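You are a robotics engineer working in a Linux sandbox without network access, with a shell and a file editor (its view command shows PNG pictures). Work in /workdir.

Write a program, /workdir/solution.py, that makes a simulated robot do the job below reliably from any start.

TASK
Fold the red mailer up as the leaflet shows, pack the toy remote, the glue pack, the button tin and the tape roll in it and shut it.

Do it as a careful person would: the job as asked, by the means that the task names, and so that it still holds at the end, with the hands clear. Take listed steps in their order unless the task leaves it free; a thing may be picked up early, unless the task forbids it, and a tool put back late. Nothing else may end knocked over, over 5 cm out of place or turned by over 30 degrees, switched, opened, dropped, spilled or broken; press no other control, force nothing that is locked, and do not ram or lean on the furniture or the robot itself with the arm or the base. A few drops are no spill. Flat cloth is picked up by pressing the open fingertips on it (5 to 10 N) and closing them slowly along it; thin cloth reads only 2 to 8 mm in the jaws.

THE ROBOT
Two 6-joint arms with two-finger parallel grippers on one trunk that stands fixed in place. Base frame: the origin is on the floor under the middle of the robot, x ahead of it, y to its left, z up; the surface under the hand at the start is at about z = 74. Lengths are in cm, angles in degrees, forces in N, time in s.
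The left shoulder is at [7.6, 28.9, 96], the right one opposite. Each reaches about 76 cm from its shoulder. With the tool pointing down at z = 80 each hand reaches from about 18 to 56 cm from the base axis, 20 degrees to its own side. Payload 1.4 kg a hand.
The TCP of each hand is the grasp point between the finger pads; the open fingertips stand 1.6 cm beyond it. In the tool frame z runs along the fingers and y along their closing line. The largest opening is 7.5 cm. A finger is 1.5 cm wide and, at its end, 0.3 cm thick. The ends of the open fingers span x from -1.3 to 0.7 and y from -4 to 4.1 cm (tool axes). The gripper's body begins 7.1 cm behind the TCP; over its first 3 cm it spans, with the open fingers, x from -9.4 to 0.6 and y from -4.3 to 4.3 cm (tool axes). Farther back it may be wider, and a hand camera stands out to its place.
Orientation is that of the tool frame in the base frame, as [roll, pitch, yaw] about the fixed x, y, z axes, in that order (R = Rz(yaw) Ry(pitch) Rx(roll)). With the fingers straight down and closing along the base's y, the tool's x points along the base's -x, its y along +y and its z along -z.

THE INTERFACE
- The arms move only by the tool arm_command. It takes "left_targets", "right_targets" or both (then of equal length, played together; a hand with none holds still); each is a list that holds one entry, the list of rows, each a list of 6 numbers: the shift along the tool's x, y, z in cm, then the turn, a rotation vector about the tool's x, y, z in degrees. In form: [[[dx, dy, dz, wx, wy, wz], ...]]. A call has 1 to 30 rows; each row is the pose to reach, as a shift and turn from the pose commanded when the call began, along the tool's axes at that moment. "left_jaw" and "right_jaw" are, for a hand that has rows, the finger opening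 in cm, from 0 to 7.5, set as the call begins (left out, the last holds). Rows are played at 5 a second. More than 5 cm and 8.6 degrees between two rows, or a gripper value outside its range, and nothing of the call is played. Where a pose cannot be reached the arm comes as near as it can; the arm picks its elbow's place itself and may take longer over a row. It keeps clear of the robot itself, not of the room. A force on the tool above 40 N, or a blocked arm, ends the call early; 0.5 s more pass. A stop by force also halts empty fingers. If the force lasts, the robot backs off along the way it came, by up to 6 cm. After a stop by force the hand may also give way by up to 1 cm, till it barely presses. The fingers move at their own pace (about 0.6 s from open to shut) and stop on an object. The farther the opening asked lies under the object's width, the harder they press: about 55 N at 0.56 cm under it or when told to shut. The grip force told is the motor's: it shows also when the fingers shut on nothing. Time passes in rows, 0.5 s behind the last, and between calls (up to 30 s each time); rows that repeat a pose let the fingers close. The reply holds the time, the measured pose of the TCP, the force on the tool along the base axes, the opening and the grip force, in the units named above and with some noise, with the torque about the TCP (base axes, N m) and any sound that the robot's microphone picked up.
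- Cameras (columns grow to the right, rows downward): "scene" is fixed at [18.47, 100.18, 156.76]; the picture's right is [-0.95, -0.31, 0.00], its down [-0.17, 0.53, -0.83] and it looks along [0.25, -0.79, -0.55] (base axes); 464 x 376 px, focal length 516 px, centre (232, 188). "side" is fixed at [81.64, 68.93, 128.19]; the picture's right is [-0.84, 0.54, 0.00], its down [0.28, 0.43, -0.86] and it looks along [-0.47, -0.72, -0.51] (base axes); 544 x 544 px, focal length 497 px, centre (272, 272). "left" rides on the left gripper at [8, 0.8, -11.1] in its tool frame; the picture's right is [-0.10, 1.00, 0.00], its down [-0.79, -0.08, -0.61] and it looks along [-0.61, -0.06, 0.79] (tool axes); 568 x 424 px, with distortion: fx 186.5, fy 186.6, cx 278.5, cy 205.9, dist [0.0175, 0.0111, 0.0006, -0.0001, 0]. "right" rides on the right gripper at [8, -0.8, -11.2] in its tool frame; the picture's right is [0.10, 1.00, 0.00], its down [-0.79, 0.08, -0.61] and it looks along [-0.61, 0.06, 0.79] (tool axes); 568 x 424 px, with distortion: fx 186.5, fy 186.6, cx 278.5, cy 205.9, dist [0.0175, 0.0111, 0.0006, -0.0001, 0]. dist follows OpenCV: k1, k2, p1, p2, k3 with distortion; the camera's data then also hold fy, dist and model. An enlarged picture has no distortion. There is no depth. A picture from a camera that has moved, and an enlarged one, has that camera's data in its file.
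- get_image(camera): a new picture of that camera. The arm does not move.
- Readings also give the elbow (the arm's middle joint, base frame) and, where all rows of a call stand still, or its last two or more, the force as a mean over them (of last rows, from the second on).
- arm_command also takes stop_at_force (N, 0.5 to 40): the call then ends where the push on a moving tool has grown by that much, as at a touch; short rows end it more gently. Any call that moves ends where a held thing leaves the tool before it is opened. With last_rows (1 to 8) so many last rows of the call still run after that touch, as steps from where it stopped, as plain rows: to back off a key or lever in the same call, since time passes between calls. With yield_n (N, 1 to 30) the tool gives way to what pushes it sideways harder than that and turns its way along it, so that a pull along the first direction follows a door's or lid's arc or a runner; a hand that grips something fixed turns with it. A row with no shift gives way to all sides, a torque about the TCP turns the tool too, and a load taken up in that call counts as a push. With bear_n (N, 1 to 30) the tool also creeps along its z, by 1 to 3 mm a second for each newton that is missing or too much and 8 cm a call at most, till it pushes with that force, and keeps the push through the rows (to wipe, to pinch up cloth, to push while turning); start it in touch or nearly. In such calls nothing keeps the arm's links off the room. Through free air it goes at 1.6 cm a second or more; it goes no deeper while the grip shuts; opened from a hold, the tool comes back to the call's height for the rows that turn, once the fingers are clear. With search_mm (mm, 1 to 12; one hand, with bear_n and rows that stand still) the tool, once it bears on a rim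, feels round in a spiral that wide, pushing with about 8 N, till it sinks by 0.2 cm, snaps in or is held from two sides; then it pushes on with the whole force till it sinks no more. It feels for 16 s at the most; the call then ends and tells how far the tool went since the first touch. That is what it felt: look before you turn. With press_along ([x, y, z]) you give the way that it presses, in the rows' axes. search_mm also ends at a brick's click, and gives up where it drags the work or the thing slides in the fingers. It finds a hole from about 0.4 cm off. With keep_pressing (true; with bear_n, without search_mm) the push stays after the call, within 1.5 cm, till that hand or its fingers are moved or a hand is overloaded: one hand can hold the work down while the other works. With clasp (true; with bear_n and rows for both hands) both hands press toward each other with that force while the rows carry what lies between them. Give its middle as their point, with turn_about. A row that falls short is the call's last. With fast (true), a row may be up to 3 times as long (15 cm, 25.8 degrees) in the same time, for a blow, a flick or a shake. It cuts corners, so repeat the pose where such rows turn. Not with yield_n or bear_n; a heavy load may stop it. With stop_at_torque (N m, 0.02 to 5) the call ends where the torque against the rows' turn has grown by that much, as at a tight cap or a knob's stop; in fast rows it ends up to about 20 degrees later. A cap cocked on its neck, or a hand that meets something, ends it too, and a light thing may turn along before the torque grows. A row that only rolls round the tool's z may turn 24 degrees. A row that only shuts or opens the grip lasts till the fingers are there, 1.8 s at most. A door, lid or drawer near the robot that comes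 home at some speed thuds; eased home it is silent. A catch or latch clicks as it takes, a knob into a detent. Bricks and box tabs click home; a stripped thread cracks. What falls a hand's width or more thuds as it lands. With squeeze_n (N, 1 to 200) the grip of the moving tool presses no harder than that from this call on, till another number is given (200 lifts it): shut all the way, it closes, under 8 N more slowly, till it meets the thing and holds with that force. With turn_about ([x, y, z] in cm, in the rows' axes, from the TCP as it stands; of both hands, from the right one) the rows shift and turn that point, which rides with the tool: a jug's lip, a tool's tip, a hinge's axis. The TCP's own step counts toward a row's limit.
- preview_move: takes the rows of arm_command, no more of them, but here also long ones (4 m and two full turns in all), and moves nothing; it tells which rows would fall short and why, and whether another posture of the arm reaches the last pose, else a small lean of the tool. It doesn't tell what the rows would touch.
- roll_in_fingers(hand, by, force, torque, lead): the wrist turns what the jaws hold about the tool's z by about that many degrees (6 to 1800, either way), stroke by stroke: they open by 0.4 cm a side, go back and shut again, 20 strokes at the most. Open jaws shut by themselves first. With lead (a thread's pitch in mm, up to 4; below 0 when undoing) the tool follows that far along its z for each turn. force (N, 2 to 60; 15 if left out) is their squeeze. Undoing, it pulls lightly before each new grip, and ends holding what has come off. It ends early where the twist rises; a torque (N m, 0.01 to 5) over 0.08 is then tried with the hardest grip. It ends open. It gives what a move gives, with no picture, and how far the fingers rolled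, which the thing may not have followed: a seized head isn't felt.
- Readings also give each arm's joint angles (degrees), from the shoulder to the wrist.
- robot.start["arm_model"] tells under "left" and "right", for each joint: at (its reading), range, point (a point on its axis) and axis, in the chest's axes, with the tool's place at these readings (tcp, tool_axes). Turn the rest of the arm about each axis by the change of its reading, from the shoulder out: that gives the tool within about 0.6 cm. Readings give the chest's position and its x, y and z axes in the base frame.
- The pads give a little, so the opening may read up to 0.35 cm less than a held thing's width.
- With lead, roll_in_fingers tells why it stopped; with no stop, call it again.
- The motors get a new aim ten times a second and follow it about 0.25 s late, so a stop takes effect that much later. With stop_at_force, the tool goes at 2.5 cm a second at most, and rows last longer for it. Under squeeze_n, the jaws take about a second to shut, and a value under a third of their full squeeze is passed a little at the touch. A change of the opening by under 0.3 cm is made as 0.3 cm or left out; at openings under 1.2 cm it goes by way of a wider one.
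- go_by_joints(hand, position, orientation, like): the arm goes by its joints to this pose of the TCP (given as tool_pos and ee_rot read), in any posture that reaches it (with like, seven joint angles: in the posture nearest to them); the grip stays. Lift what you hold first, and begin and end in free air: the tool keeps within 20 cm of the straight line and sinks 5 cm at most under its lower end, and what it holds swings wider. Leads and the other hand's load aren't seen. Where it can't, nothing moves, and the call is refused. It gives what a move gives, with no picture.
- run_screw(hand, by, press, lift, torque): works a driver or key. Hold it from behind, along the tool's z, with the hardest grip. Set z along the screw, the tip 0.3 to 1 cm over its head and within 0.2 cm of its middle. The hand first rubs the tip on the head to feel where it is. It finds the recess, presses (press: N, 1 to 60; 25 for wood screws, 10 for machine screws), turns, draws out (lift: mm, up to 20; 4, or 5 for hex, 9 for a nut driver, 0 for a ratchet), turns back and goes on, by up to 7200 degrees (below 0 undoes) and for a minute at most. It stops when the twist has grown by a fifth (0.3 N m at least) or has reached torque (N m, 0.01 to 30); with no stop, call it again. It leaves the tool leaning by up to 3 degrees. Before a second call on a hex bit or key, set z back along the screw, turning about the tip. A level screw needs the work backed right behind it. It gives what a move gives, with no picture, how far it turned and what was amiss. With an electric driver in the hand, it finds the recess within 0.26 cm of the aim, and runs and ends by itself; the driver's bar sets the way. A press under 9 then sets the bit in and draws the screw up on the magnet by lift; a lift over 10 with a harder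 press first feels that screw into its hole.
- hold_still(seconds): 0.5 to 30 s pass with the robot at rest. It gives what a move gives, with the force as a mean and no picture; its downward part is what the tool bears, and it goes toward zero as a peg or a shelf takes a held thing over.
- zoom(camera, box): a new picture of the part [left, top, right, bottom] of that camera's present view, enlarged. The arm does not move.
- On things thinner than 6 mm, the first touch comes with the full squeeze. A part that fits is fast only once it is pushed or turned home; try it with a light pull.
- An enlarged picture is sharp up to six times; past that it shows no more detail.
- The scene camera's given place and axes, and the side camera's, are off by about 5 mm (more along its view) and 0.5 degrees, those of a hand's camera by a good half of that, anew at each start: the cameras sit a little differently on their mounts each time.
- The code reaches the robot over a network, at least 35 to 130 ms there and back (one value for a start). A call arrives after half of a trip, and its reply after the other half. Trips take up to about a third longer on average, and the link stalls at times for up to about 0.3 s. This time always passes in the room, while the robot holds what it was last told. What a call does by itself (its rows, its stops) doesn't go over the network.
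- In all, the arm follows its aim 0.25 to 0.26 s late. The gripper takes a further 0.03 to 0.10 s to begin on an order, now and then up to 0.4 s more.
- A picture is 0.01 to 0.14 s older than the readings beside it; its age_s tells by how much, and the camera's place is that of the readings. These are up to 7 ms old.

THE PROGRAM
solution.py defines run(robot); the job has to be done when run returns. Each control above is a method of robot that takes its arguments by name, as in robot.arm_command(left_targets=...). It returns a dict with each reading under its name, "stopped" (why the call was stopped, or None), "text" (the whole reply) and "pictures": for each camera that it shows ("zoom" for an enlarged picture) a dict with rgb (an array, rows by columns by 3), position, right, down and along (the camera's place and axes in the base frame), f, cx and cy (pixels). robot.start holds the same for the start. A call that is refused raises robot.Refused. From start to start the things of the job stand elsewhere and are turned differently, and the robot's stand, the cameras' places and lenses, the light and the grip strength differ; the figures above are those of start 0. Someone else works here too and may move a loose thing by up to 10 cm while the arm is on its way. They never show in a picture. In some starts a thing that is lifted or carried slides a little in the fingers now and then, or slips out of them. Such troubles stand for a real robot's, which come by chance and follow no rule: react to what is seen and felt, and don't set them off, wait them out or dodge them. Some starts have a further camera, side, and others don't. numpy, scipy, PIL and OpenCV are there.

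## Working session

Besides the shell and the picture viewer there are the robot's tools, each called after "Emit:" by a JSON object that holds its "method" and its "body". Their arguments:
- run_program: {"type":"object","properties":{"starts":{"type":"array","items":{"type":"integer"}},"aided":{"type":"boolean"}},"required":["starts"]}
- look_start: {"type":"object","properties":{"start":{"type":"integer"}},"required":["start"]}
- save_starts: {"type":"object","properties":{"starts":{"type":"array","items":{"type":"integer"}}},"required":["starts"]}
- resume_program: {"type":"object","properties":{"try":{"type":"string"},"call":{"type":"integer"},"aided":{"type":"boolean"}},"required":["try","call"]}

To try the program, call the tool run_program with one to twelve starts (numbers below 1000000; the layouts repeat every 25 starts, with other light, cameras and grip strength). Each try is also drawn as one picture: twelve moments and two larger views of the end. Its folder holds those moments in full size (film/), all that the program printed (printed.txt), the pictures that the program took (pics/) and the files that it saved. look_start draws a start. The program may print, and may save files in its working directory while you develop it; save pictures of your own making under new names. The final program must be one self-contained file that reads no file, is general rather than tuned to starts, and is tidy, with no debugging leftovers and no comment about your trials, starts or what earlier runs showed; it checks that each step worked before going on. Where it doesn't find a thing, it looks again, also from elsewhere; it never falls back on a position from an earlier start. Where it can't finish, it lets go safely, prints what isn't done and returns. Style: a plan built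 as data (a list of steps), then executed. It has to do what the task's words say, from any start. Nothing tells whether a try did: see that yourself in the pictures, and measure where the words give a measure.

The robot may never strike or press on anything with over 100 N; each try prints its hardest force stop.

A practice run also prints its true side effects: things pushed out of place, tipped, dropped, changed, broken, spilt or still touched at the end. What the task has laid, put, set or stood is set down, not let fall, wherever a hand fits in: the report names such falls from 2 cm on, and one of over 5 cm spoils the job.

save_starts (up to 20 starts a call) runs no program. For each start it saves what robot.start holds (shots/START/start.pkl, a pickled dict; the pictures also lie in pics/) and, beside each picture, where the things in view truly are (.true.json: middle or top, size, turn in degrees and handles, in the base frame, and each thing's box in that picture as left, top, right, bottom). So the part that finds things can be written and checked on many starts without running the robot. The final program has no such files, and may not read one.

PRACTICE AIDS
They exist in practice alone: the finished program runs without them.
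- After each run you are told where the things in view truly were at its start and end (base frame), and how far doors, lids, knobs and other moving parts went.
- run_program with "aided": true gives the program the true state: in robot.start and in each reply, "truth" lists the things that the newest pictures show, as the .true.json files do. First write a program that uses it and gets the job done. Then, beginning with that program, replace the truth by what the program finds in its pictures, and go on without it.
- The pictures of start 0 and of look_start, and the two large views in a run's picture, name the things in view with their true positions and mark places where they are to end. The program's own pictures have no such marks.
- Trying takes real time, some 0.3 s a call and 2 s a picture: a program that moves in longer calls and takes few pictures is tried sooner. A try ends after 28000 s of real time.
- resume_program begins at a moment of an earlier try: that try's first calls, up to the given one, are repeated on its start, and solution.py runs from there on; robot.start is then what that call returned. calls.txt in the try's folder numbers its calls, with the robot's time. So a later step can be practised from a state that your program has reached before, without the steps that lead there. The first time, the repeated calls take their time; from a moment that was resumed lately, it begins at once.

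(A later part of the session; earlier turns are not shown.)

```bash
cd /workdir && cat src/a_geo.py src/b_box.py src/c_arm.py
```

```text
import cmath
import contextlib
import math
import re

import cv2
import numpy as np
from scipy.optimize import least_squares
from scipy.spatial.transform import Rotation

TABLE = 74.0
SIDES = ('left', 'right')
X, Y, Z = np.eye(3)


# ---------------------------------------------------------------- geometry

def unit(v):
    v = np.asarray(v, float)
    return v / math.sqrt(v @ v)


def sin(degrees):
    return math.sin(math.radians(degrees))


def cos(degrees):
    return math.cos(math.radians(degrees))


def wrap(degrees, period=360):
    return (degrees + period / 2) % period - period / 2


def ramp(values, zero, one):
    return np.clip((values - zero) / (one - zero), 0, 1)


def rot(axis, degrees):
    return cv2.Rodrigues(unit(axis) * math.radians(degrees))[0]


def rotvec(R):
    return np.degrees(Rotation.from_matrix(R).as_rotvec())


def pose(p, R=None):
    T = np.eye(4)
    T[:3, 3] = p
    if R is not None:
        T[:3, :3] = R
    return T


def about(point, axis, degrees):
    """The turn about a line."""
    R = rot(axis, degrees)
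    return pose(point - R @ point, R)


def nudge(x):
    """The pose of a shift and a rotation vector in degrees."""
    return pose(x[:3], cv2.Rodrigues(np.radians(np.asarray(x[3:6], float)))[0])


def inv(T):
    return pose(-T[:3, :3].T @ T[:3, 3], T[:3, :3].T)


def at(T, p):
    return np.asarray(p, float) @ T[:3, :3].T + T[:3, 3]


def aim(z, x):
    """The orientation with this z axis and its x axis nearest to x."""
    z = unit(z)
    x = unit(np.asarray(x, float) - z * np.dot(z, x))
    return np.column_stack([x, np.cross(z, x), z])


def blend(A, B, s):
    turn = np.radians(rotvec(A[:3, :3].T @ B[:3, :3]))
    return pose(A[:3, 3] + s * (B[:3, 3] - A[:3, 3]), A[:3, :3] @ cv2.Rodrigues(s * turn)[0])


def gap(A, B):
    """Distance and angle between two poses."""
    cosine = (np.trace(A[:3, :3].T @ B[:3, :3]) - 1) / 2
    return np.linalg.norm(A[:3, 3] - B[:3, 3]), math.degrees(math.acos(min(1, max(-1, cosine))))


def near(A, B, distance, angle):
    return all(np.less(gap(A, B), (distance, angle)))


def squared(columns):
    """The rotation matrix nearest to three rounded axes."""
    u, _, v = np.linalg.svd(np.column_stack(columns))
    return u @ v


def on_table(x, y, yaw):
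    return pose([x, y, TABLE], rot(Z, yaw))


def heading(T):
    return math.degrees(math.atan2(T[1, 0], T[0, 0]))


# ---------------------------------------------------------------- the mailer
# Mailer frame: the origin lies under the middle of the floor, x points to the right side wall, y to the lid.

CARD = 0.3
RANGES = {'floor': (0, 30), 'front': (-3, 95), 'back': (-3, 95), 'lid': (-45, 92), 'tuck': (-20, 116)}
# name: (parent, a point of the crease, the crease's axis, outline of the right half or of the right-hand flap)
MIDDLE_PANELS = {
    'floor': (None, (0, 5.4), -X, [(10.8, -5.4), (10.8, 5.4)]),
    'front': ('floor', (0, -5.4), -X, [(0, -10.1), (0.55, -10.25), (0.92, -10.6), (1.06, -11.15), (10.5, -11.15), (10.5, -5.4)]),
    'back': ('floor', (0, 5.4), X, [(10.5, 5.4), (10.5, 11.2)]),
    'lid': ('back', (0, 11.2), X, [(9.68, 11.2), (9.68, 21.67)]),
    'tuck': ('lid', (0, 21.67), X, [(9.2, 21.67), (9.2, 24.7), (8.95, 25.7), (8.2, 26.48), (7.2, 26.75)]),
}
FLAPS = {
    'front ear': ('front', (10.5, 0), -Y, [(10.5, -5.55), (10.5, -11), (12.9, -10.8), (15.35, -9.4), (15.35, -5.95), (15.05, -5.55)]),
    'back ear': ('back', (10.5, 0), -Y, [(10.5, 11), (10.5, 5.55), (15.05, 5.55), (15.35, 5.95), (15.35, 9.4), (12.9, 10.8)]),
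    'outer': ('floor', (10.8, 0), -Y, [(10.8, 5.5), (10.8, -5.5), (16.63, -5.5), (16.63, 5.5)]),
    'top': ('outer', (16.63, 0), -Y, [(16.63, 5.13), (16.63, -5.13), (17.3, -5.1), (17.3, 5.1)]),
    'inner': ('top', (17.3, 0), -Y, [(17.3, 5.1), (17.3, -5.1), (22.7, -4.8), (22.7, 4.8)]),
    'wing': ('lid', (9.65, 0), -Y, [(9.68, 20.85), (9.68, 11.35), (10.6, 11.5), (11.6, 12.1), (12.6, 13.05), (13.6, 14.35),
                                   (14.5, 15.8), (14.5, 19.2)]),
}


def build_panels():
    """All panels as name: (parent, crease point, crease axis, anticlockwise outline), parents first."""
    panels = {}
    for name, (parent, point, axis, half) in MIDDLE_PANELS.items():
        outline = half + [(-u, v) for u, v in half[::-1] if u]
        panels[name] = (parent, np.array([*point, CARD / 2]), axis, np.array(outline, float))
    for side, s in (('left', -1), ('right', 1)):
        for name, (parent, point, axis, outline) in FLAPS.items():
            parent = parent if parent in MIDDLE_PANELS else f'{side} {parent}'
            panels[f'{side} {name}'] = (parent, np.array([s * point[0], 0, CARD / 2]), s * axis, np.array(outline)[::s] * (s, 1))
    return panels


PANELS = build_panels()


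def panel_poses(place, angles):
    """For each panel the pose that carries it from the flat blank to where it is folded to."""
    poses = {}
    for name, (parent, point, axis, _) in PANELS.items():
        base, angle = poses.get(parent, place), angles.get(name, 0)
        poses[name] = base @ about(point, axis, angle) if angle else base
    return poses


# ---------------------------------------------------------------- the arms

JOINTS = [0, 1, 3, 4, 5, 6]
PLAY = np.array([0.39, 0.36, 0.25, 0.55, 0.6, 0.65])          # degrees that friction holds a free joint back by
DRAG = np.array([0.1, 0.11, 0.12, 0.3, 1.0, 0.7])             # and more for each N m that its motor gives
SAG = np.array([0, -0.015, -0.035, -0.1, -0.25, 0])           # degrees it trails by for each N m of the arm's weight
LEAD = np.array([0, 0, 0, 0.45, 0.45, 0.45])                  # rows by which a joint follows later than the shoulder
GIVE = np.degrees(1 / np.array([80, 80, 80, 10, 10, 10.]))     # degrees a joint gives for each N m
FLEX = 0.1 * GIVE                                             # the give that the readings do not show
TIP = np.array([0, 0, 1.6])                                   # between the fingertips, tool frame
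FREE = np.zeros(6)                                            # a push: force (N) and moment about TIP (N cm), base axes
USUAL_ERRORS = np.r_[np.zeros(6), 0, 0.09, 0, 0.7, 1.2, 0, np.zeros(12)]


class Failed(Exception):
    """A step did not work."""


def need(condition, complaint):
    if not condition:
        raise Failed(complaint)


def read_pose(reply, side):
    return pose(reply[side + '_tool_pos'], Rotation.from_euler('xyz', reply[side + '_ee_rot'], degrees=True).as_matrix())


def camera_pose(picture):
    return pose(picture['position'], squared([picture['right'], picture['down'], picture['along']]))


class Linkage:
    """Forward and inverse kinematics of one arm, from the model that the robot gives."""

    def __init__(self, start, side):
        model, chest = start['arm_model'][side], np.array(start['chest position'])
        self.q0 = np.array(model['at'])[JOINTS]
        self.range = np.array(model['range'])[JOINTS]
        self.point = np.array(model['point'])[JOINTS] + chest
        self.axis = np.array([unit(model['axis'][i]) for i in JOINTS])
        self.tool = pose(np.array(model['tcp']) + chest, squared(model['tool_axes']))
        wrist = self.point[5] + self.axis[5] * (self.axis[5] @ (self.point[4] - self.point[5]))
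        self.wrist = at(inv(self.tool), wrist)
        self.roll = self.tool[:3, :3].T @ self.axis[5]
        self.normal = self.axis[1] * np.sign(self.axis[1] @ np.cross(Z, self.point[1] - self.point[0]))
        out = np.cross(self.normal, Z)
        self.azimuth = math.atan2(out[1], out[0])
        plane = [complex((p - self.point[0]) @ out, p[2]) for p in (*self.point[1:4], wrist)]
        self.shoulder, self.links = plane[0], np.diff(plane)
        self.hand = cmath.phase(complex(self.axis[5] @ out, self.axis[5][2]))
        self.swing = math.acos(self.axis[5] @ self.normal)
        self.signs = np.sign([self.axis[0][2], *(self.axis[1:4] @ self.normal), -np.cross(self.axis[4], self.axis[5]) @ self.normal])

    def forward(self, q):
        """The tool's pose, and a point and the direction of each joint's axis."""
        R, shift, points, axes = np.eye(3), np.zeros(3), [], []
        for axis, point, angle in zip(self.axis, self.point, np.radians(q - self.q0)):
            points.append(R @ point + shift)
            axes.append(R @ axis)
            R = R @ cv2.Rodrigues(axis * angle)[0]
            shift = points[-1] - R @ point
        return pose(shift, R) @ self.tool, np.array(points), np.array(axes)

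    def inverse(self, T):
        """Joint angles for a pose, and the margin (degrees) to the nearest limit, below zero if out of reach."""
        wrist, roll = at(T, self.wrist) - self.point[0] * (1, 1, 0), T[:3, :3] @ self.roll
        azimuth = math.atan2(wrist[1], wrist[0])
        c, s = math.cos(azimuth), math.sin(azimuth)
        pitch = self.hand - cmath.phase(complex(roll[0] * c + roll[1] * s, roll[2]))
        upper, fore, last = self.links
        span = complex(wrist[0] * c + wrist[1] * s, wrist[2]) - last * cmath.exp(-1j * pitch) - self.shoulder
        cosine = (abs(span) ** 2 - abs(upper) ** 2 - abs(fore) ** 2) / (2 * abs(upper) * abs(fore))
        elbow = cmath.phase(fore / upper) + math.acos(min(0.985, max(-1, cosine)))
        lift = cmath.phase((upper + fore * cmath.exp(-1j * elbow)) / span)
        swing = math.acos(min(1, max(-1, roll[1] * c - roll[0] * s))) - self.swing
        turns = np.array([azimuth - self.azimuth, lift, elbow, pitch - lift - elbow, swing])
        R = cv2.Rodrigues(Z * turns[0])[0] @ cv2.Rodrigues(self.normal * pitch)[0]
        R = R @ cv2.Rodrigues(self.axis[4] * self.signs[4] * swing)[0]
        rest = R.T @ T[:3, :3] @ self.tool[:3, :3].T
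        spin = math.atan2(np.array([rest[2, 1] - rest[1, 2], rest[0, 2] - rest[2, 0], rest[1, 0] - rest[0, 1]]) @ self.axis[5],
                          np.trace(rest) - 1)
        q = wrap(self.q0 + np.degrees(np.append(turns * self.signs, spin)))
        return q, min(np.min(q - self.range[:, 0]), np.min(self.range[:, 1] - q), 100 * (0.985 - cosine))

    def halfway(self, A, B):
        """The pose between two others, turned the way round that the joints allow."""
        turned = self.forward((self.inverse(A)[0] + self.inverse(B)[0]) / 2)[0]
        return pose((A + B)[:3, 3] / 2, turned[:3, :3])


def joint_torques(points, axes, where, force):
    """Torque (N m) on each joint from a force at a place."""
    arm = where - points
    return (axes[:, 0] * (arm[:, 1] * force[2] - arm[:, 2] * force[1]) + axes[:, 1] * (arm[:, 2] * force[0] - arm[:, 0] * force[2])
            + axes[:, 2] * (arm[:, 0] * force[1] - arm[:, 1] * force[0])) / 100


def weight_torques(T, points, axes):
    """Torque on each joint from the arm's own weight."""
    masses = (((points[1] + points[2]) / 2, 1.2, 1), ((points[2] + points[3]) / 2, 0.9, 2), (points[4], 0.8, 3),
              (at(T, [-4.4, 0, -9]), 0.7, 5))
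    return sum(joint_torques(points, axes, centre, -9.8 * mass * Z) * (np.arange(6) <= last) for centre, mass, last in masses)


def body_room(T):
    """How far the hand's camera and wrist stay from the robot's trunk, and from the posts under its shoulders."""
    x, y, z = at(T, [(10, 1.9, -13.4), (10, -1.9, -13.4), (10, 1.9, -10.6), (10, -1.9, -10.6), (-4.4, 0, -19.7)]).T
    return np.maximum(x - 16.8, z - 86.3).min(), np.hypot(x - 6, abs(y) - 30).min() - 5.5


class Arm(Linkage):
    """One arm: its readings, what it was last told, and how its true pose departs from the readings."""

    def __init__(self, start, side):
        super().__init__(start, side)
        self.side, self.sign = side, 1 if side == 'right' else -1
        self.errors = USUAL_ERRORS                            # joint offsets, joint flex, camera mount, arm mount
        self.read_in(start)
        self.mount = inv(self.read) @ camera_pose(start['pictures'][side])
        self.heading, self.play, self.told = np.zeros(6), 2 * PLAY, self.read
        self.goal, self.push, self.planned = self.now(), FREE, self.q

    def read_in(self, reply):
        self.q = np.array(reply[self.side + '_joint angles'])[JOINTS]
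        self.read = read_pose(reply, self.side)
        self.width = reply[self.side + '_gripper_width']

    def true_pose(self, q, errors, load=0):
        """Where the tool is at these joint readings, under a load given as joint torques."""
        bent = q + errors[:6] + errors[6:12] * weight_torques(*self.forward(q)) + FLEX * load
        middle = pose([42, 0, TABLE])
        return middle @ nudge(errors[18:]) @ inv(middle) @ self.forward(bent)[0]

    def load(self):
        """Torque on each joint from what the tool touches, as far as it exceeds the joint's friction."""
        lag = self.inverse(self.read)[0] - self.inverse(self.told)[0]
        return (lag - np.clip(lag, -self.play, self.play)) / GIVE

    def now(self):
        return self.true_pose(self.q, self.errors, self.load()) @ inv(self.forward(self.q)[0]) @ self.read

    def solve(self, goal, push=FREE):
        """Joint readings at which the tool is truly at goal while it pushes, the torques of that push, and the margin."""
        q, margin = self.inverse(goal)
        for _ in range(2):
            T, points, axes = self.forward(q)
            torques = joint_torques(points, axes, at(T, TIP), push[:3]) + axes @ push[3:] / 100
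            q, margin = self.inverse(T @ inv(self.true_pose(q, self.errors, -torques)) @ goal)
        return q, torques, margin

    def orders(self, aims):
        """The poses to tell for a run of aims, with the slow wrist joints led ahead."""
        aimed, q = np.array(aims).transpose(1, 0, 2)
        aimed = aimed + LEAD * np.diff(q, axis=0, append=q[-1:])
        poses = [self.forward(row)[0] for row in np.clip(aimed, self.range[:, 0] + 2.5, self.range[:, 1] - 2.5)]
        return [pose(max(0, 0.5 - body_room(T)[0]) * unit(X + Z) * 1.4) @ T for T in poses]


class Rig:
    """Moves the arms to true poses, making up for friction, sag and the give of the joints."""

    def __init__(self, robot):
        self.robot = robot
        self.arms = {side: Arm(robot.start, side) for side in SIDES}
        self.clicks, self.astray = 0, set()                   # clicks heard, and the arms whose last move was cut short

    def call(self, name, **arguments):
        reply = getattr(self.robot, name)(**arguments)
        if 'left_tool_pos' in reply:
            for arm in self.arms.values():
                arm.read_in(reply)
        self.clicks += reply['text'].count('click')
        return reply

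    def wait(self, seconds):
        self.call('hold_still', seconds=seconds)

    def rejoin(self, side):
        """After a move that was cut short, sends the arm to where it is, so that its commanded pose is known again."""
        arm = self.arms[side]
        if side in self.astray:
            T = arm.read
            self.call('go_by_joints', hand=side, position=T[:3, 3].tolist(), like=np.insert(arm.q, 2, 0).tolist(),
                      orientation=Rotation.from_matrix(T[:3, :3]).as_euler('xyz', degrees=True).tolist())
            arm.told, arm.goal = T, arm.now()
            self.astray.remove(side)

    def move(self, paths, jaws=None, step=3.0, turn=7.0, hold=0, **options):
        """Plays paths {side: [pose or (pose, push)]} together and eases into their ends."""
        legs = {}
        for side, path in paths.items():
            arm, path = self.arms[side], path if isinstance(path, list) else [path]
            legs[side] = [(arm.goal, arm.push)] + [p if isinstance(p, tuple) else (p, FREE) for p in path]
            if not arm.push.any():
                arm.planned = arm.q
        count = max(map(len, legs.values()))
        legs = {side: path + path[-1:] * (count - len(path)) for side, path in legs.items()}
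        rows = {side: [] for side in paths}
        for i in range(count - 1):
            sizes = np.array([(*gap(path[i][0], path[i + 1][0]), np.linalg.norm((path[i][1] - path[i + 1][1])[:3]))
                              for path in legs.values()])
            parts = max(1, math.ceil((sizes / (step, turn, 5)).max() - 1e-6))
            shares = list(np.arange(1, parts + 1) / parts)
            if i == count - 2 and (sizes[:, :2] / parts > (0.7, 2.5)).any():
                shares[-1:] = 1 - 0.4 / parts, 1 - 0.1 / parts, 1
            for side, path in legs.items():
                (A, a), (B, b) = path[i:i + 2]
                rows[side] += [self.row(self.arms[side], blend(A, B, s), a + s * (b - a)) for s in shares]
        for side, width in (jaws or {}).items():
            options[side + '_jaw'] = float(width)
        self.play({side: self.arms[side].orders(aims + aims[-1:] * hold) for side, aims in rows.items()}, options)

    def row(self, arm, goal, push):
        """The joint readings to aim at so that the arm comes to goal and pushes there, and those it will then have."""
        q, torques, arm.margin = arm.solve(goal, push)
        arm.heading = np.clip(arm.heading + (q - arm.planned) / 0.15, -1, 1)
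        weight = weight_torques(*arm.forward(q))
        arm.goal, arm.push, arm.planned, arm.play = goal, push, q, PLAY + DRAG * abs(torques - weight)
        return q + GIVE * torques + arm.play * arm.heading + SAG * weight, q

    def play(self, poses, options):
        rows = {side: [self.arms[side].told] for side in poses}
        for targets in zip(*poses.values()):
            sizes = [gap(done[-1], target) for done, target in zip(rows.values(), targets)]
            parts = max(1, math.ceil((np.array(sizes) / (4.8, 8.4)).max()))
            for done, target in zip(rows.values(), targets):
                done += [blend(done[-1], target, s) for s in np.arange(1, parts + 1) / parts]
        count = len(next(iter(rows.values())))
        for first in range(1, count, 30):
            arguments = dict(options)
            for side, path in rows.items():
                arm = self.arms[side]
                shifts = [inv(arm.told) @ T for T in path[first:first + 30]]
                arguments[side + '_targets'] = [[[*D[:3, 3].tolist(), *rotvec(D[:3, :3]).tolist()] for D in shifts]]
                arm.told = path[first:first + 30][-1]
            reply = self.call('arm_command', **arguments)
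            short = 'out of reach' in reply['text']
            if reply['stopped'] and 'left the tool' in reply['text'] and not short:
                row = min(first + int(re.search(r'row (\d+)', reply['text'])[1]) - 1, count - 1)
                rest = {side: rows[side][row:] if side in rows else [arm.told] * (count - row) for side, arm in self.arms.items()}
                for arm in self.arms.values():
                    arm.told = arm.read
                return self.play(rest, options)
            if reply['stopped'] or short:
                for arm in map(self.arms.get, SIDES if reply['stopped'] else rows):
                    arm.told = arm.read
                    arm.goal, arm.push, arm.planned = arm.now(), FREE, arm.q
                    self.astray.add(arm.side)
                raise Failed('an arm was stopped on its way')
```

```bash
cd /workdir && cat src/d_eye.py src/e_job.py
```

```text
# ---------------------------------------------------------------- seeing the mailer

def trace_rim(step=0.6):
    """Points along the outlines of all panels, the panel of each, and whether it lies clear of the corners."""
    points, owners, straight = [], [], []
    for owner, (_, _, _, outline) in enumerate(PANELS.values()):
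        for a, b in zip(outline, np.roll(outline, -1, 0)):
            count = max(1, round(np.linalg.norm(b - a) / step))
            points += [a + (b - a) * i / count for i in range(count)]
            owners += [owner] * count
            straight += [i > 0 for i in range(count)]
    return np.array(points), np.array(owners), np.array(straight)


RIM, OWNER, STRAIGHT = trace_rim()
PANEL_STARTS = np.flatnonzero(np.diff(OWNER)) + 1


def rim_points(place, angles, eye):
    """The outline points of a mailer, on those faces of its panels that are turned to the eye."""
    T = np.array(list(panel_poses(place, angles).values()))[OWNER]
    lift = CARD * (((eye - T[:, :3, 3]) * T[:, :3, 2]).sum(1) > 0)
    return T[:, :3, 3] + T[:, :3, 0] * RIM[:, :1] + T[:, :3, 1] * RIM[:, 1:] + T[:, :3, 2] * lift[:, None]


def sample(image, pixels, outside=0):
    """Values of an image at an array of pixel positions with two or three axes."""
    grid = np.clip(pixels - 0.5, -9, 9999).astype(np.float32).reshape(len(pixels), -1, 2)
    values = cv2.remap(image, grid[..., 0], grid[..., 1], cv2.INTER_LINEAR, borderValue=outside)
    return values.reshape(pixels.shape[:-1] + image.shape[2:])


class View:
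    """A picture freed of its distortion, the place of its camera, and where it shows red card."""

    def __init__(self, camera, picture, place):
        self.camera, self.place, rgb = camera, place, picture['rgb']
        self.focal, self.centre = np.array([picture['f'], picture.get('fy', picture['f'])]), np.array([picture['cx'], picture['cy']])
        if np.any(picture.get('dist', 0)):
            lens = np.eye(3)
            lens[[0, 1], [0, 1]], lens[:2, 2] = self.focal, self.centre - 0.5
            rgb = cv2.undistort(rgb, lens, np.asarray(picture['dist'], float))
        self.colour = cv2.GaussianBlur(rgb.astype(np.float32), (0, 0), 0.7)
        red, green, blue = self.colour.transpose(2, 0, 1)
        self.redness = red - 2 * green + blue
        self.card = ramp(np.minimum(self.redness, 1.3 * (red - blue)) / (red + 15), 0.17, 0.37)
        brightest = self.colour.max(2)
        tinted = (brightest - self.colour.min(2)) / (brightest + 15)
        robot = np.maximum(ramp(brightest / np.percentile(brightest, 80) + tinted, 0.82, 0.62), (camera == 'scene') * ramp(tinted, 0.24, 0.14))
        self.clear = ((1 - robot) * (1 - self.card)).astype(np.float32)
        self.evidence = cv2.resize(self.card - self.clear, None, fx=0.5, fy=0.5, interpolation=cv2.INTER_AREA)

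    def project(self, points, place=None):
        """Pixel positions of points, and the size (cm) of a pixel there."""
        seen = at(inv(self.place if place is None else place), points)
        depth = np.maximum(seen[..., 2], 1)
        return self.centre + self.focal * seen[..., :2] / depth[..., None], depth / self.focal[0]

    def on_plane(self, pixels, height):
        """The points of a level plane that these pixels show."""
        rays = np.insert((np.asarray(pixels) - self.centre) / self.focal, 2, 1, -1) @ self.place[:3, :3].T
        return self.place[:3, 3] + rays * (height - self.place[2, 3]) / np.minimum(rays[..., 2:], -0.02)

    def silhouette(self, pixels, scale=1):
        mask = np.zeros((self.card if scale == 1 else self.evidence).shape, np.uint8)
        for outline in np.split(np.round((pixels * scale - 0.5) * 8).astype(np.int32), PANEL_STARTS):
            cv2.fillPoly(mask, [outline], 1, shift=3)
        return mask

    def overlap(self, points, place=None):
        """The area (cm2) of red card that a mailer would cover in the picture, less that of other things."""
        pixels, sizes = self.project(points, place)
        return cv2.sumElems(self.evidence * self.silhouette(pixels, 0.5))[0] * 4 * self.project(points.mean(0))[1] ** 2

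    def edges(self, points, place, reach):
        """The outline points on the silhouette that have an edge of card within reach (cm); also how many could have one."""
        pixels, sizes = self.project(points, place)
        along = np.roll(pixels, -1, 0) - np.roll(pixels, 1, 0)
        along[PANEL_STARTS - 1], along[-1] = (pixels - np.roll(pixels, 1, 0))[PANEL_STARTS - 1], pixels[-1] - pixels[-2]
        normals = along[:, ::-1] * (1, -1) / (np.linalg.norm(along, axis=1)[:, None] + 1e-9)
        mask = self.silhouette(pixels).astype(np.float32)
        outward = sample(mask, pixels - 3 * normals, np.nan) - sample(mask, pixels + 3 * normals, np.nan)
        index = np.flatnonzero(STRAIGHT & (abs(outward) > 0.9) & (sizes * self.focal[0] > 4))
        if not len(index):
            return index, np.zeros((0, 2)), np.zeros((0, 2)), index
        pixels, normals = pixels[index], normals[index] * np.sign(outward[index, None])
        span = math.ceil(np.clip(reach / np.median(sizes[index]), 2, 25))
        offsets = np.arange(-span - 3, span + 3.1, 0.5)
        line = pixels[:, None] + offsets[:, None] * normals[:, None]
        redness, card, clear = (sample(image, line) for image in (self.redness, self.card, self.clear))
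        fall = redness[:, 4:-8] - redness[:, 8:-4]
        score = fall * (card[:, :-12] > 0.6) * (clear[:, 12:] > 0.5) * np.exp(-0.5 * (offsets[6:-6] / span) ** 2)
        rows, best = np.arange(len(index)), np.clip(score.argmax(1), 1, score.shape[1] - 2)
        before, peak, after = (fall[rows, best + k] for k in (-1, 0, 1))
        offset = offsets[best + 6] + 0.25 * np.clip((before - after) / np.minimum(before - 2 * peak + after, -1e-3), -2, 2)
        found = score[rows, best] > 6
        unhidden = np.minimum(*(card + clear)[:, [2 * span, 2 * span + 12]].T) > 0.5
        return index[found], (pixels + offset[:, None] * normals)[found], normals[found], index[found | unhidden]

    def misfit(self, points, place, match):
        """How far (cm) the outline lies from the edges that were found for it."""
        index, targets, normals, _ = match
        pixels, sizes = self.project(points[index], place)
        return ((pixels - targets) * normals).sum(1) * sizes


def climb(score, x, steps, rounds=4):
    """Pattern search for the highest score, halving the steps in each round."""
    x, best = np.array(x, float), score(x)
    for moves in np.diag(steps) / 2.0 ** np.arange(rounds)[:, None, None]:
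        for _ in range(12):
            before = best
            for move in moves[moves.any(1)]:
                for trial in (x + move, x - move):
                    value = score(trial)
                    if value > best:
                        x, best = trial, value
                        break
            if best == before:
                break
    return x, best


def settle(views, scene, x, spread, reaches=(0.9, 0.5, 0.3)):
    """Fits x to the edges in the views; scene(x) gives for each view the outline points and the camera's place.

    Returns x, the edges' information about it, and the share of the unhidden outline that lies on an edge."""
    guess = np.array(x, float)
    for reach in reaches:
        matches = [view.edges(*seen, reach) for view, seen in zip(views, scene(x))]

        def misfits(x):
            return np.concatenate([view.misfit(*seen, match) for view, seen, match in zip(views, scene(x), matches)])

        fit = least_squares(lambda x: np.append(np.arcsinh(misfits(x) / (0.25 * reach)) / 2, (x - guess) / spread), x, max_nfev=6)
        x = fit.x
    slopes = fit.jac[:-len(x)]
    return x, slopes.T @ slopes, (abs(misfits(x)) < 0.25).sum() / (sum(len(match[3]) for match in matches) + 10)


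def shifted(place, x):
    return place @ pose([x[0], x[1], 0], rot(Z, x[2]))


def fit_mailer(views, place, angles, loose=(), unknown=(), rough=0.5):
    """Finds the mailer near a place, with the angles of its loose panels, of which the unknown ones may be far off.

    Also tells how well the outline agrees with the pictures."""
    free = [*unknown, *(name for name in loose if name not in unknown)]

    def shape(x):
        turned = {name: np.clip(angles.get(name, 0) + turn, *RANGES.get(name, (-20, 175))) for name, turn in zip(free, x[3:])}
        return shifted(place, x), {**angles, **turned}

    def scene(x):
        return [(rim_points(*shape(x), view.place[:3, 3]), None) for view in views]

    def score(x):
        points = rim_points(*shape(x), at(place, (0, 0, 99)))
        return sum(view.overlap(points) for view in views) - 0.05 * abs(x[3:]).sum()

    steps = [rough, rough, 3 * rough] + [16 * (name in unknown) for name in free]
    x, best = climb(score, np.zeros(len(steps)), steps, 3 if rough < 1 else 5)
    for leap in np.eye(len(x))[3:3 + len(unknown)]:
        other = max((x + turn * leap for turn in range(-112, 49, 16)), key=score)
        if score(other) > best + 5:
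            x, best = climb(score, other, steps, 3 if rough < 1 else 5)
    x, _, agreement = settle(views, scene, x, np.array([1, 1, 3] + [4] * len(free)))
    return *shape(x), agreement


def find_blank(views):
    """The rough place of the flat blank, wherever it lies on the table."""
    cell = 0.8
    xs, ys = np.arange(-15, 105, cell), np.arange(-75, 75, cell)
    ground = np.stack([*np.meshgrid(xs, ys, indexing='ij'), np.full((len(xs), len(ys)), TABLE + CARD)], -1)
    plan = sum(sample(view.card - view.clear, view.project(ground)[0]) for view in views)
    half, best = 40, (-np.inf,)
    for yaw in range(0, 360, 4):
        stencil = np.zeros((2 * half + 1, 2 * half + 1), np.float32)
        for outline in np.split(RIM @ rot(Z, yaw)[:2, :2].T, PANEL_STARTS):
            cv2.fillPoly(stencil, [np.round(outline[:, ::-1] / cell + half).astype(np.int32)], 1)
        scores = cv2.matchTemplate(plan, stencil, cv2.TM_CCORR)
        i, j = np.unravel_index(scores.argmax(), scores.shape)
        best = max(best, (scores[i, j], xs[i + half], ys[j + half], yaw))
    return on_table(*best[1:])


def sight(view, blank):
    """The place of a camera as seen from the flat blank, the matrix that weighs departures from it, and the agreement."""
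    points = rim_points(blank, {}, view.place[:3, 3])
    x, _ = climb(lambda x: view.overlap(points, view.place @ nudge(x)), np.zeros(6), [0, 0, 2, *[500 / view.focal[0]] * 2, 3])
    x, information, agreement = settle([view], lambda x: [(points, view.place @ nudge(x))], x, np.array([2, 2, 2, 3, 3, 3]), (1.4, 0.9, 0.5, 0.3))
    doubt = np.linalg.inv(information + 1e-6 * np.eye(6)) + np.diag([0.05, 0.05, 0.05, 0.15, 0.15, 0.15]) ** 2
    return inv(blank) @ view.place @ nudge(x), np.linalg.inv(np.linalg.cholesky(doubt)), agreement

# ---------------------------------------------------------------- the job's state

OTHER = {'left': 'right', 'right': 'left'}
CAMERAS = ('scene', *SIDES)


class Job(Rig):
    """The robot, and what it knows of the mailer, the table and the goods."""

    def __init__(self, robot):
        super().__init__(robot)
        self.scene_picture, self.scene_errors = robot.start['pictures']['scene'], np.zeros(6)
        self.place = self.home = on_table(39, 0, -90)         # the mailer's frame, and where it is best worked on
        self.angles, self.loose = {}, set()                   # the folds, and those that are not fixed
        self.room = None                                      # how far each spot of the table is from anything else
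        self.holder, self.grip = None, {}                     # the hand that holds the front wall, and where
        self.packed, self.carrier = {}, None                  # the goods in the tray, and the hand that carries one
        self.clicks_before = {}                               # the clicks heard before each side wall was begun
        self.settled = False                                  # whether the mailer has been brought to its place

    def target(self, side, point, spin=0, tilt=0, pitch=0, tip=TIP, push=(0, 0, 0), moment=(0, 0, 0)):
        """A hand's pose and push, given in the mailer's frame for the right hand and mirrored for the left.

        The hand points down with its camera to the front, is spun about itself, tilted outward and pitched to the front."""
        turn = rot(X, pitch) @ rot(Y, tilt) @ rot(Z, spin)
        return self.aimed(side, point, turn @ -Z, turn @ -Y, tip, push, moment)

    def aimed(self, side, point, z, x, tip=TIP, push=(0, 0, 0), moment=(0, 0, 0)):
        """As target, with the tool's z and x axes given."""
        sign = self.arms[side].sign
        mirror, tip = np.array([sign, 1, 1]), np.multiply(tip, (1, sign, 1))
        R, force = aim(z * mirror, x * mirror), push * mirror
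        moment = moment * mirror * sign + np.cross(R @ (tip - TIP), force)
        return self.place @ pose(point * mirror - R @ tip, R), np.append(self.place[:3, :3] @ force, self.place[:3, :3] @ moment)

    def parked(self, side):
        """Beside the mailer, with a good view of it."""
        return self.target(side, (24, -2, 14), 0, 15, 10)

    def park(self, *sides):
        self.move({side: self.parked(side) for side in sides})

    def view(self, camera, picture=None):
        picture = picture or self.call('get_image', camera=camera)['pictures'][camera]
        if camera == 'scene':
            return View(camera, picture, camera_pose(picture) @ nudge(self.scene_errors))
        arm = self.arms[camera]
        tool = camera_pose(picture) @ inv(arm.mount)
        return View(camera, picture, arm.now() @ inv(arm.read) @ tool @ nudge(arm.errors[12:18]) @ arm.mount)

    def scene_view(self):
        """The scene camera's picture of the mailer and its surroundings, enlarged."""
        whole = self.view('scene', self.scene_picture)
        pixels, sizes = whole.project(rim_points(self.place, self.angles, whole.place[:3, 3]))
        margin, size = 8 / sizes.mean(), np.array(whole.card.shape[::-1])
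        low, high = np.clip(pixels.min(0) - margin, 0, size - 40), np.clip(pixels.max(0) + margin, 40, size)
        picture = self.call('zoom', camera='scene', box=[int(value) for value in (*low, *high)])['pictures']['zoom']
        turn = camera_pose(self.scene_picture)
        return View('scene', picture, turn @ nudge(self.scene_errors) @ inv(turn) @ camera_pose(picture))

    def views(self):
        return [self.scene_view(), *map(self.view, SIDES)]

    def locate(self, *unknown):
        """Looks where the mailer is and how its loose panels stand; the unknown ones may have turned far."""
        self.loose |= set(unknown) & set(MIDDLE_PANELS) - {'floor'}
        views, fits = self.views(), []
        for rough in (0.5, 4):
            fits.append(fit_mailer(views, self.place, self.angles, sorted(self.loose), unknown, rough))
            place, angles, agreement = max(fits, key=lambda fit: fit[2])
            if agreement > 0.6:
                break
        need(agreement > 0.45, 'the mailer is not seen as expected')
        self.place, self.angles = place, angles
        need(not self.settled or near(place, self.home, 4.5, 12), 'the mailer has been moved')

    def measure(self, name, bent):
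        """The angle of a panel while the mailer is bent to about these angles."""
        return fit_mailer(self.views(), self.place, {**self.angles, **bent}, sorted(self.loose), [name])[1][name]

    def tell_apart(self, *shapes):
        """Looks which of these sets of angles the mailer has."""
        views = self.views()
        self.angles = max(({**self.angles, **shape} for shape in shapes),
                          key=lambda angles: sum(view.overlap(rim_points(self.place, angles, view.place[:3, 3])) for view in views))


# ---------------------------------------------------------------- getting ready

LOOKOUTS = [((22, -2, 16), 0, 10, 15), ((14, 6, 8), 0, 32, 0), ((13, -7, 7), 0, 34, -6), ((13, -2, 9), -35, 8, 8),
            ((12, 1, 12), 0, 12, 50), ((12, -4, 9), 40, 5, 20), ((11, -8, 8), 90, 38, 28), ((10, -3, 8), 90, 38, -18),
            ((10, 3, 17), 90, 26, 45), ((30, 2, 16), 45, 0, 20), ((24, -2, 14), 0, 15, 10)]
CELL = 0.5
GROUND = np.stack([*np.meshgrid(np.arange(10, 90, CELL), np.arange(-70, 70, CELL), indexing='ij'), np.full((160, 280), TABLE)], -1)


def calibrate(job, sightings):
    """Fits the blank's place and the errors of the arms and cameras to the sightings; returns their misfits."""
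    arm_spread = np.r_[[2] * 6, 0.01, 0.05, 0.1, 0.5, 1, 0.01, [0.3] * 6, [0.15] * 3, [0.2] * 3]
    spread = np.r_[3, 3, 5, 0.5, 0.5, 0.9, 0.5, 0.5, 0.5, 0.4, 0.4, 0.4, 1, 1.5, 0.3, arm_spread, arm_spread]

    def unpack(z):
        shift, scene, trunk, *arms = np.split(z * spread, [3, 9, 15, 39])
        return shifted(job.place, shift), scene, {side: USUAL_ERRORS + own + np.r_[np.zeros(18), trunk] for side, own in zip(SIDES, arms)}

    def misfits(z):
        blank, scene, errors = unpack(z)
        for camera, given, q, seen, weights in sightings:
            if camera == 'scene':
                place = given @ nudge(scene)
            else:
                arm = job.arms[camera]
                place = arm.true_pose(q, errors[camera]) @ given @ nudge(errors[camera][12:18]) @ arm.mount
            off = inv(blank @ seen) @ place
            yield weights @ np.append(off[:3, 3], rotvec(off[:3, :3]))

    z = least_squares(lambda z: np.concatenate([*misfits(z), z]), np.zeros(len(spread)), loss='soft_l1', f_scale=2, max_nfev=15).x
    sizes = [np.linalg.norm(misfit) for misfit in misfits(z)]
    job.place, job.scene_errors, errors = unpack(z)
    for side, arm in job.arms.items():
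        arm.errors = errors[side]
        arm.goal = arm.now()
    return sizes


def map_room(job, views):
    """For each spot of the table, its distance from the table's edge and from all things but the blank."""
    wood, other = np.zeros((2, *GROUND.shape[:2]), np.float32)
    for view in views:
        pixels, sizes = view.project(GROUND)
        weight = sample(view.clear, pixels) * (sizes * view.focal[0] > 4) / np.maximum(sizes, 0.2)
        tint = np.diff(np.log(sample(view.colour, pixels) + 5), axis=2)
        usual = np.median(tint[(weight > 2) & (np.linalg.norm(GROUND - job.place[:3, 3], axis=2) < 28)], axis=0)
        like = np.linalg.norm(tint - usual, axis=2) < 0.16
        wood += weight * like
        other += weight * ~like
    free = (wood > np.maximum(other, 1)).astype(np.uint8)
    cells = (rim_points(job.place, {}, 99 * Z)[:, 1::-1] - GROUND[0, 0, 1::-1]) / CELL
    for outline in np.split(np.round(cells).astype(np.int32), PANEL_STARTS):
        cv2.polylines(cv2.fillPoly(free, [outline], 1), [outline], True, 1, 3)
    x, y = GROUND[..., 0], GROUND[..., 1]
    votes = np.sign(wood - other) * (x < 42) * (abs(y) < 35)
    edge, slope = max(((edge, slope) for edge in np.arange(12, 42, CELL / 2) for slope in np.arange(-0.1, 0.101, 0.01)),
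                      key=lambda line: votes[x > line[0] + line[1] * y].sum())
    job.room = cv2.distanceTransform(cv2.medianBlur(free, 5) * (x > edge + slope * y), cv2.DIST_L2, 5) * CELL


def room_at(job, points):
    return sample(job.room, (points[:, 1::-1] - GROUND[0, 0, 1::-1]) / CELL + 0.5)


def survey(job):
    """Looks at the flat blank from many sides, which shows both where it lies and where the hands truly are."""
    sightings, views = [], []
    for number, lookout in enumerate(LOOKOUTS):
        blank, job.place = job.place, on_table(39, 0, -90)
        job.move({side: job.target(side, *lookout) for side in SIDES}, dict.fromkeys(SIDES, 0), hold=1)
        pictures = {camera: job.call('get_image', camera=camera)['pictures'][camera] for camera in (SIDES if number else CAMERAS)}
        seen = [job.view(camera, picture) for camera, picture in pictures.items()]
        job.place = blank if number else find_blank(seen)
        for view in seen:
            place, weights, agreement = sight(view, job.place)
            given, arm = camera_pose(pictures[view.camera]), job.arms.get(view.camera)
            if agreement > 0.7:
                given = inv(arm.forward(arm.q)[0]) @ given @ inv(arm.mount) if arm else given
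                sightings.append((view.camera, given, arm and arm.q, place, weights))
                views.append((view, place))
        if number == 0:
            need(len(sightings) > 1, 'the blank is not found')
            calibrate(job, sightings)
    misfits = calibrate(job, sightings)
    need(len(sightings) > 1.5 * len(LOOKOUTS) and np.percentile(misfits, 85) < 6, 'the pictures of the blank disagree')
    for view, place in views:
        view.place = job.place @ place
    map_room(job, [view for view, _ in views])


def best_place(job):
    """The place, square before the robot, where both hands reach all of the blank and it has most room."""
    points = np.array([(u, v, 1.5) for u, v in RIM[::2] if v > -5.6] + [(s * 24, v, 1.5) for s in (-1, 1) for v in (-2, 0, 2)])

    def cost(x, y, yaw):
        crowding = np.maximum(0, points[:, 2] - room_at(job, at(on_table(x, y, yaw), points)))
        return (x - 39) ** 2 + 0.2 * y ** 2 + 0.3 * (yaw + 91.5) ** 2 + 30 * crowding.max() ** 2 + (crowding ** 2).sum()

    places = [(x, y, yaw) for x in np.arange(37.5, 43, 0.5) for y in range(-6, 7) for yaw in (-94, -92, -90, -88)
              if abs(y) + 1.7 * abs(x - 39.2) < 6.6]
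    return on_table(*min(places, key=lambda place: cost(*place)))


def square_up(job):
    """Slides the blank with a fingertip of each hand to where it is worked on."""
    job.home, job.settled, pull = best_place(job), False, 3.6
    job.locate()
    for _ in range(6):
        if near(job.place, job.home, 0.6, 2):
            break
        paths, slide, before = {}, job.home @ inv(job.place), job.place
        for side, arm in job.arms.items():
            v = np.clip(arm.sign * wrap(-90 - heading(job.place)) / 6, -4, 4)
            down, over = (job.target(side, (15, v, height), 0, 10, 5)[0] for height in (CARD, 5))
            way = at(slide @ down, TIP) - at(down, TIP)
            press, drag = np.r_[-7 * Z, 0, 0, 0], np.r_[-7 * Z + pull * unit(way), 0, 0, 0]
            paths[side] = [over, down, (down, press), (down, drag), (slide @ down, drag), (slide @ down, press), slide @ down, slide @ over]
        job.move({side: path[0] for side, path in paths.items()}, dict.fromkeys(SIDES, 0))
        job.move({side: path[1:] for side, path in paths.items()}, step=1)
        job.place = job.home
        job.move({side: job.target(side, (17, 0, 11), 0, 12, 10) for side in SIDES})
        job.locate()
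        start, end, goal = (at(place, [(-15, 0, 0), (15, 0, 0)]).ravel() for place in (before, job.place, job.home))
        pull = np.clip(pull + 0.6 * (goal - end) @ unit(goal - start), 1.5, 5.5)
    need(near(job.place, job.home, 1.5, 5), 'the blank does not slide')
    job.settled = True
```

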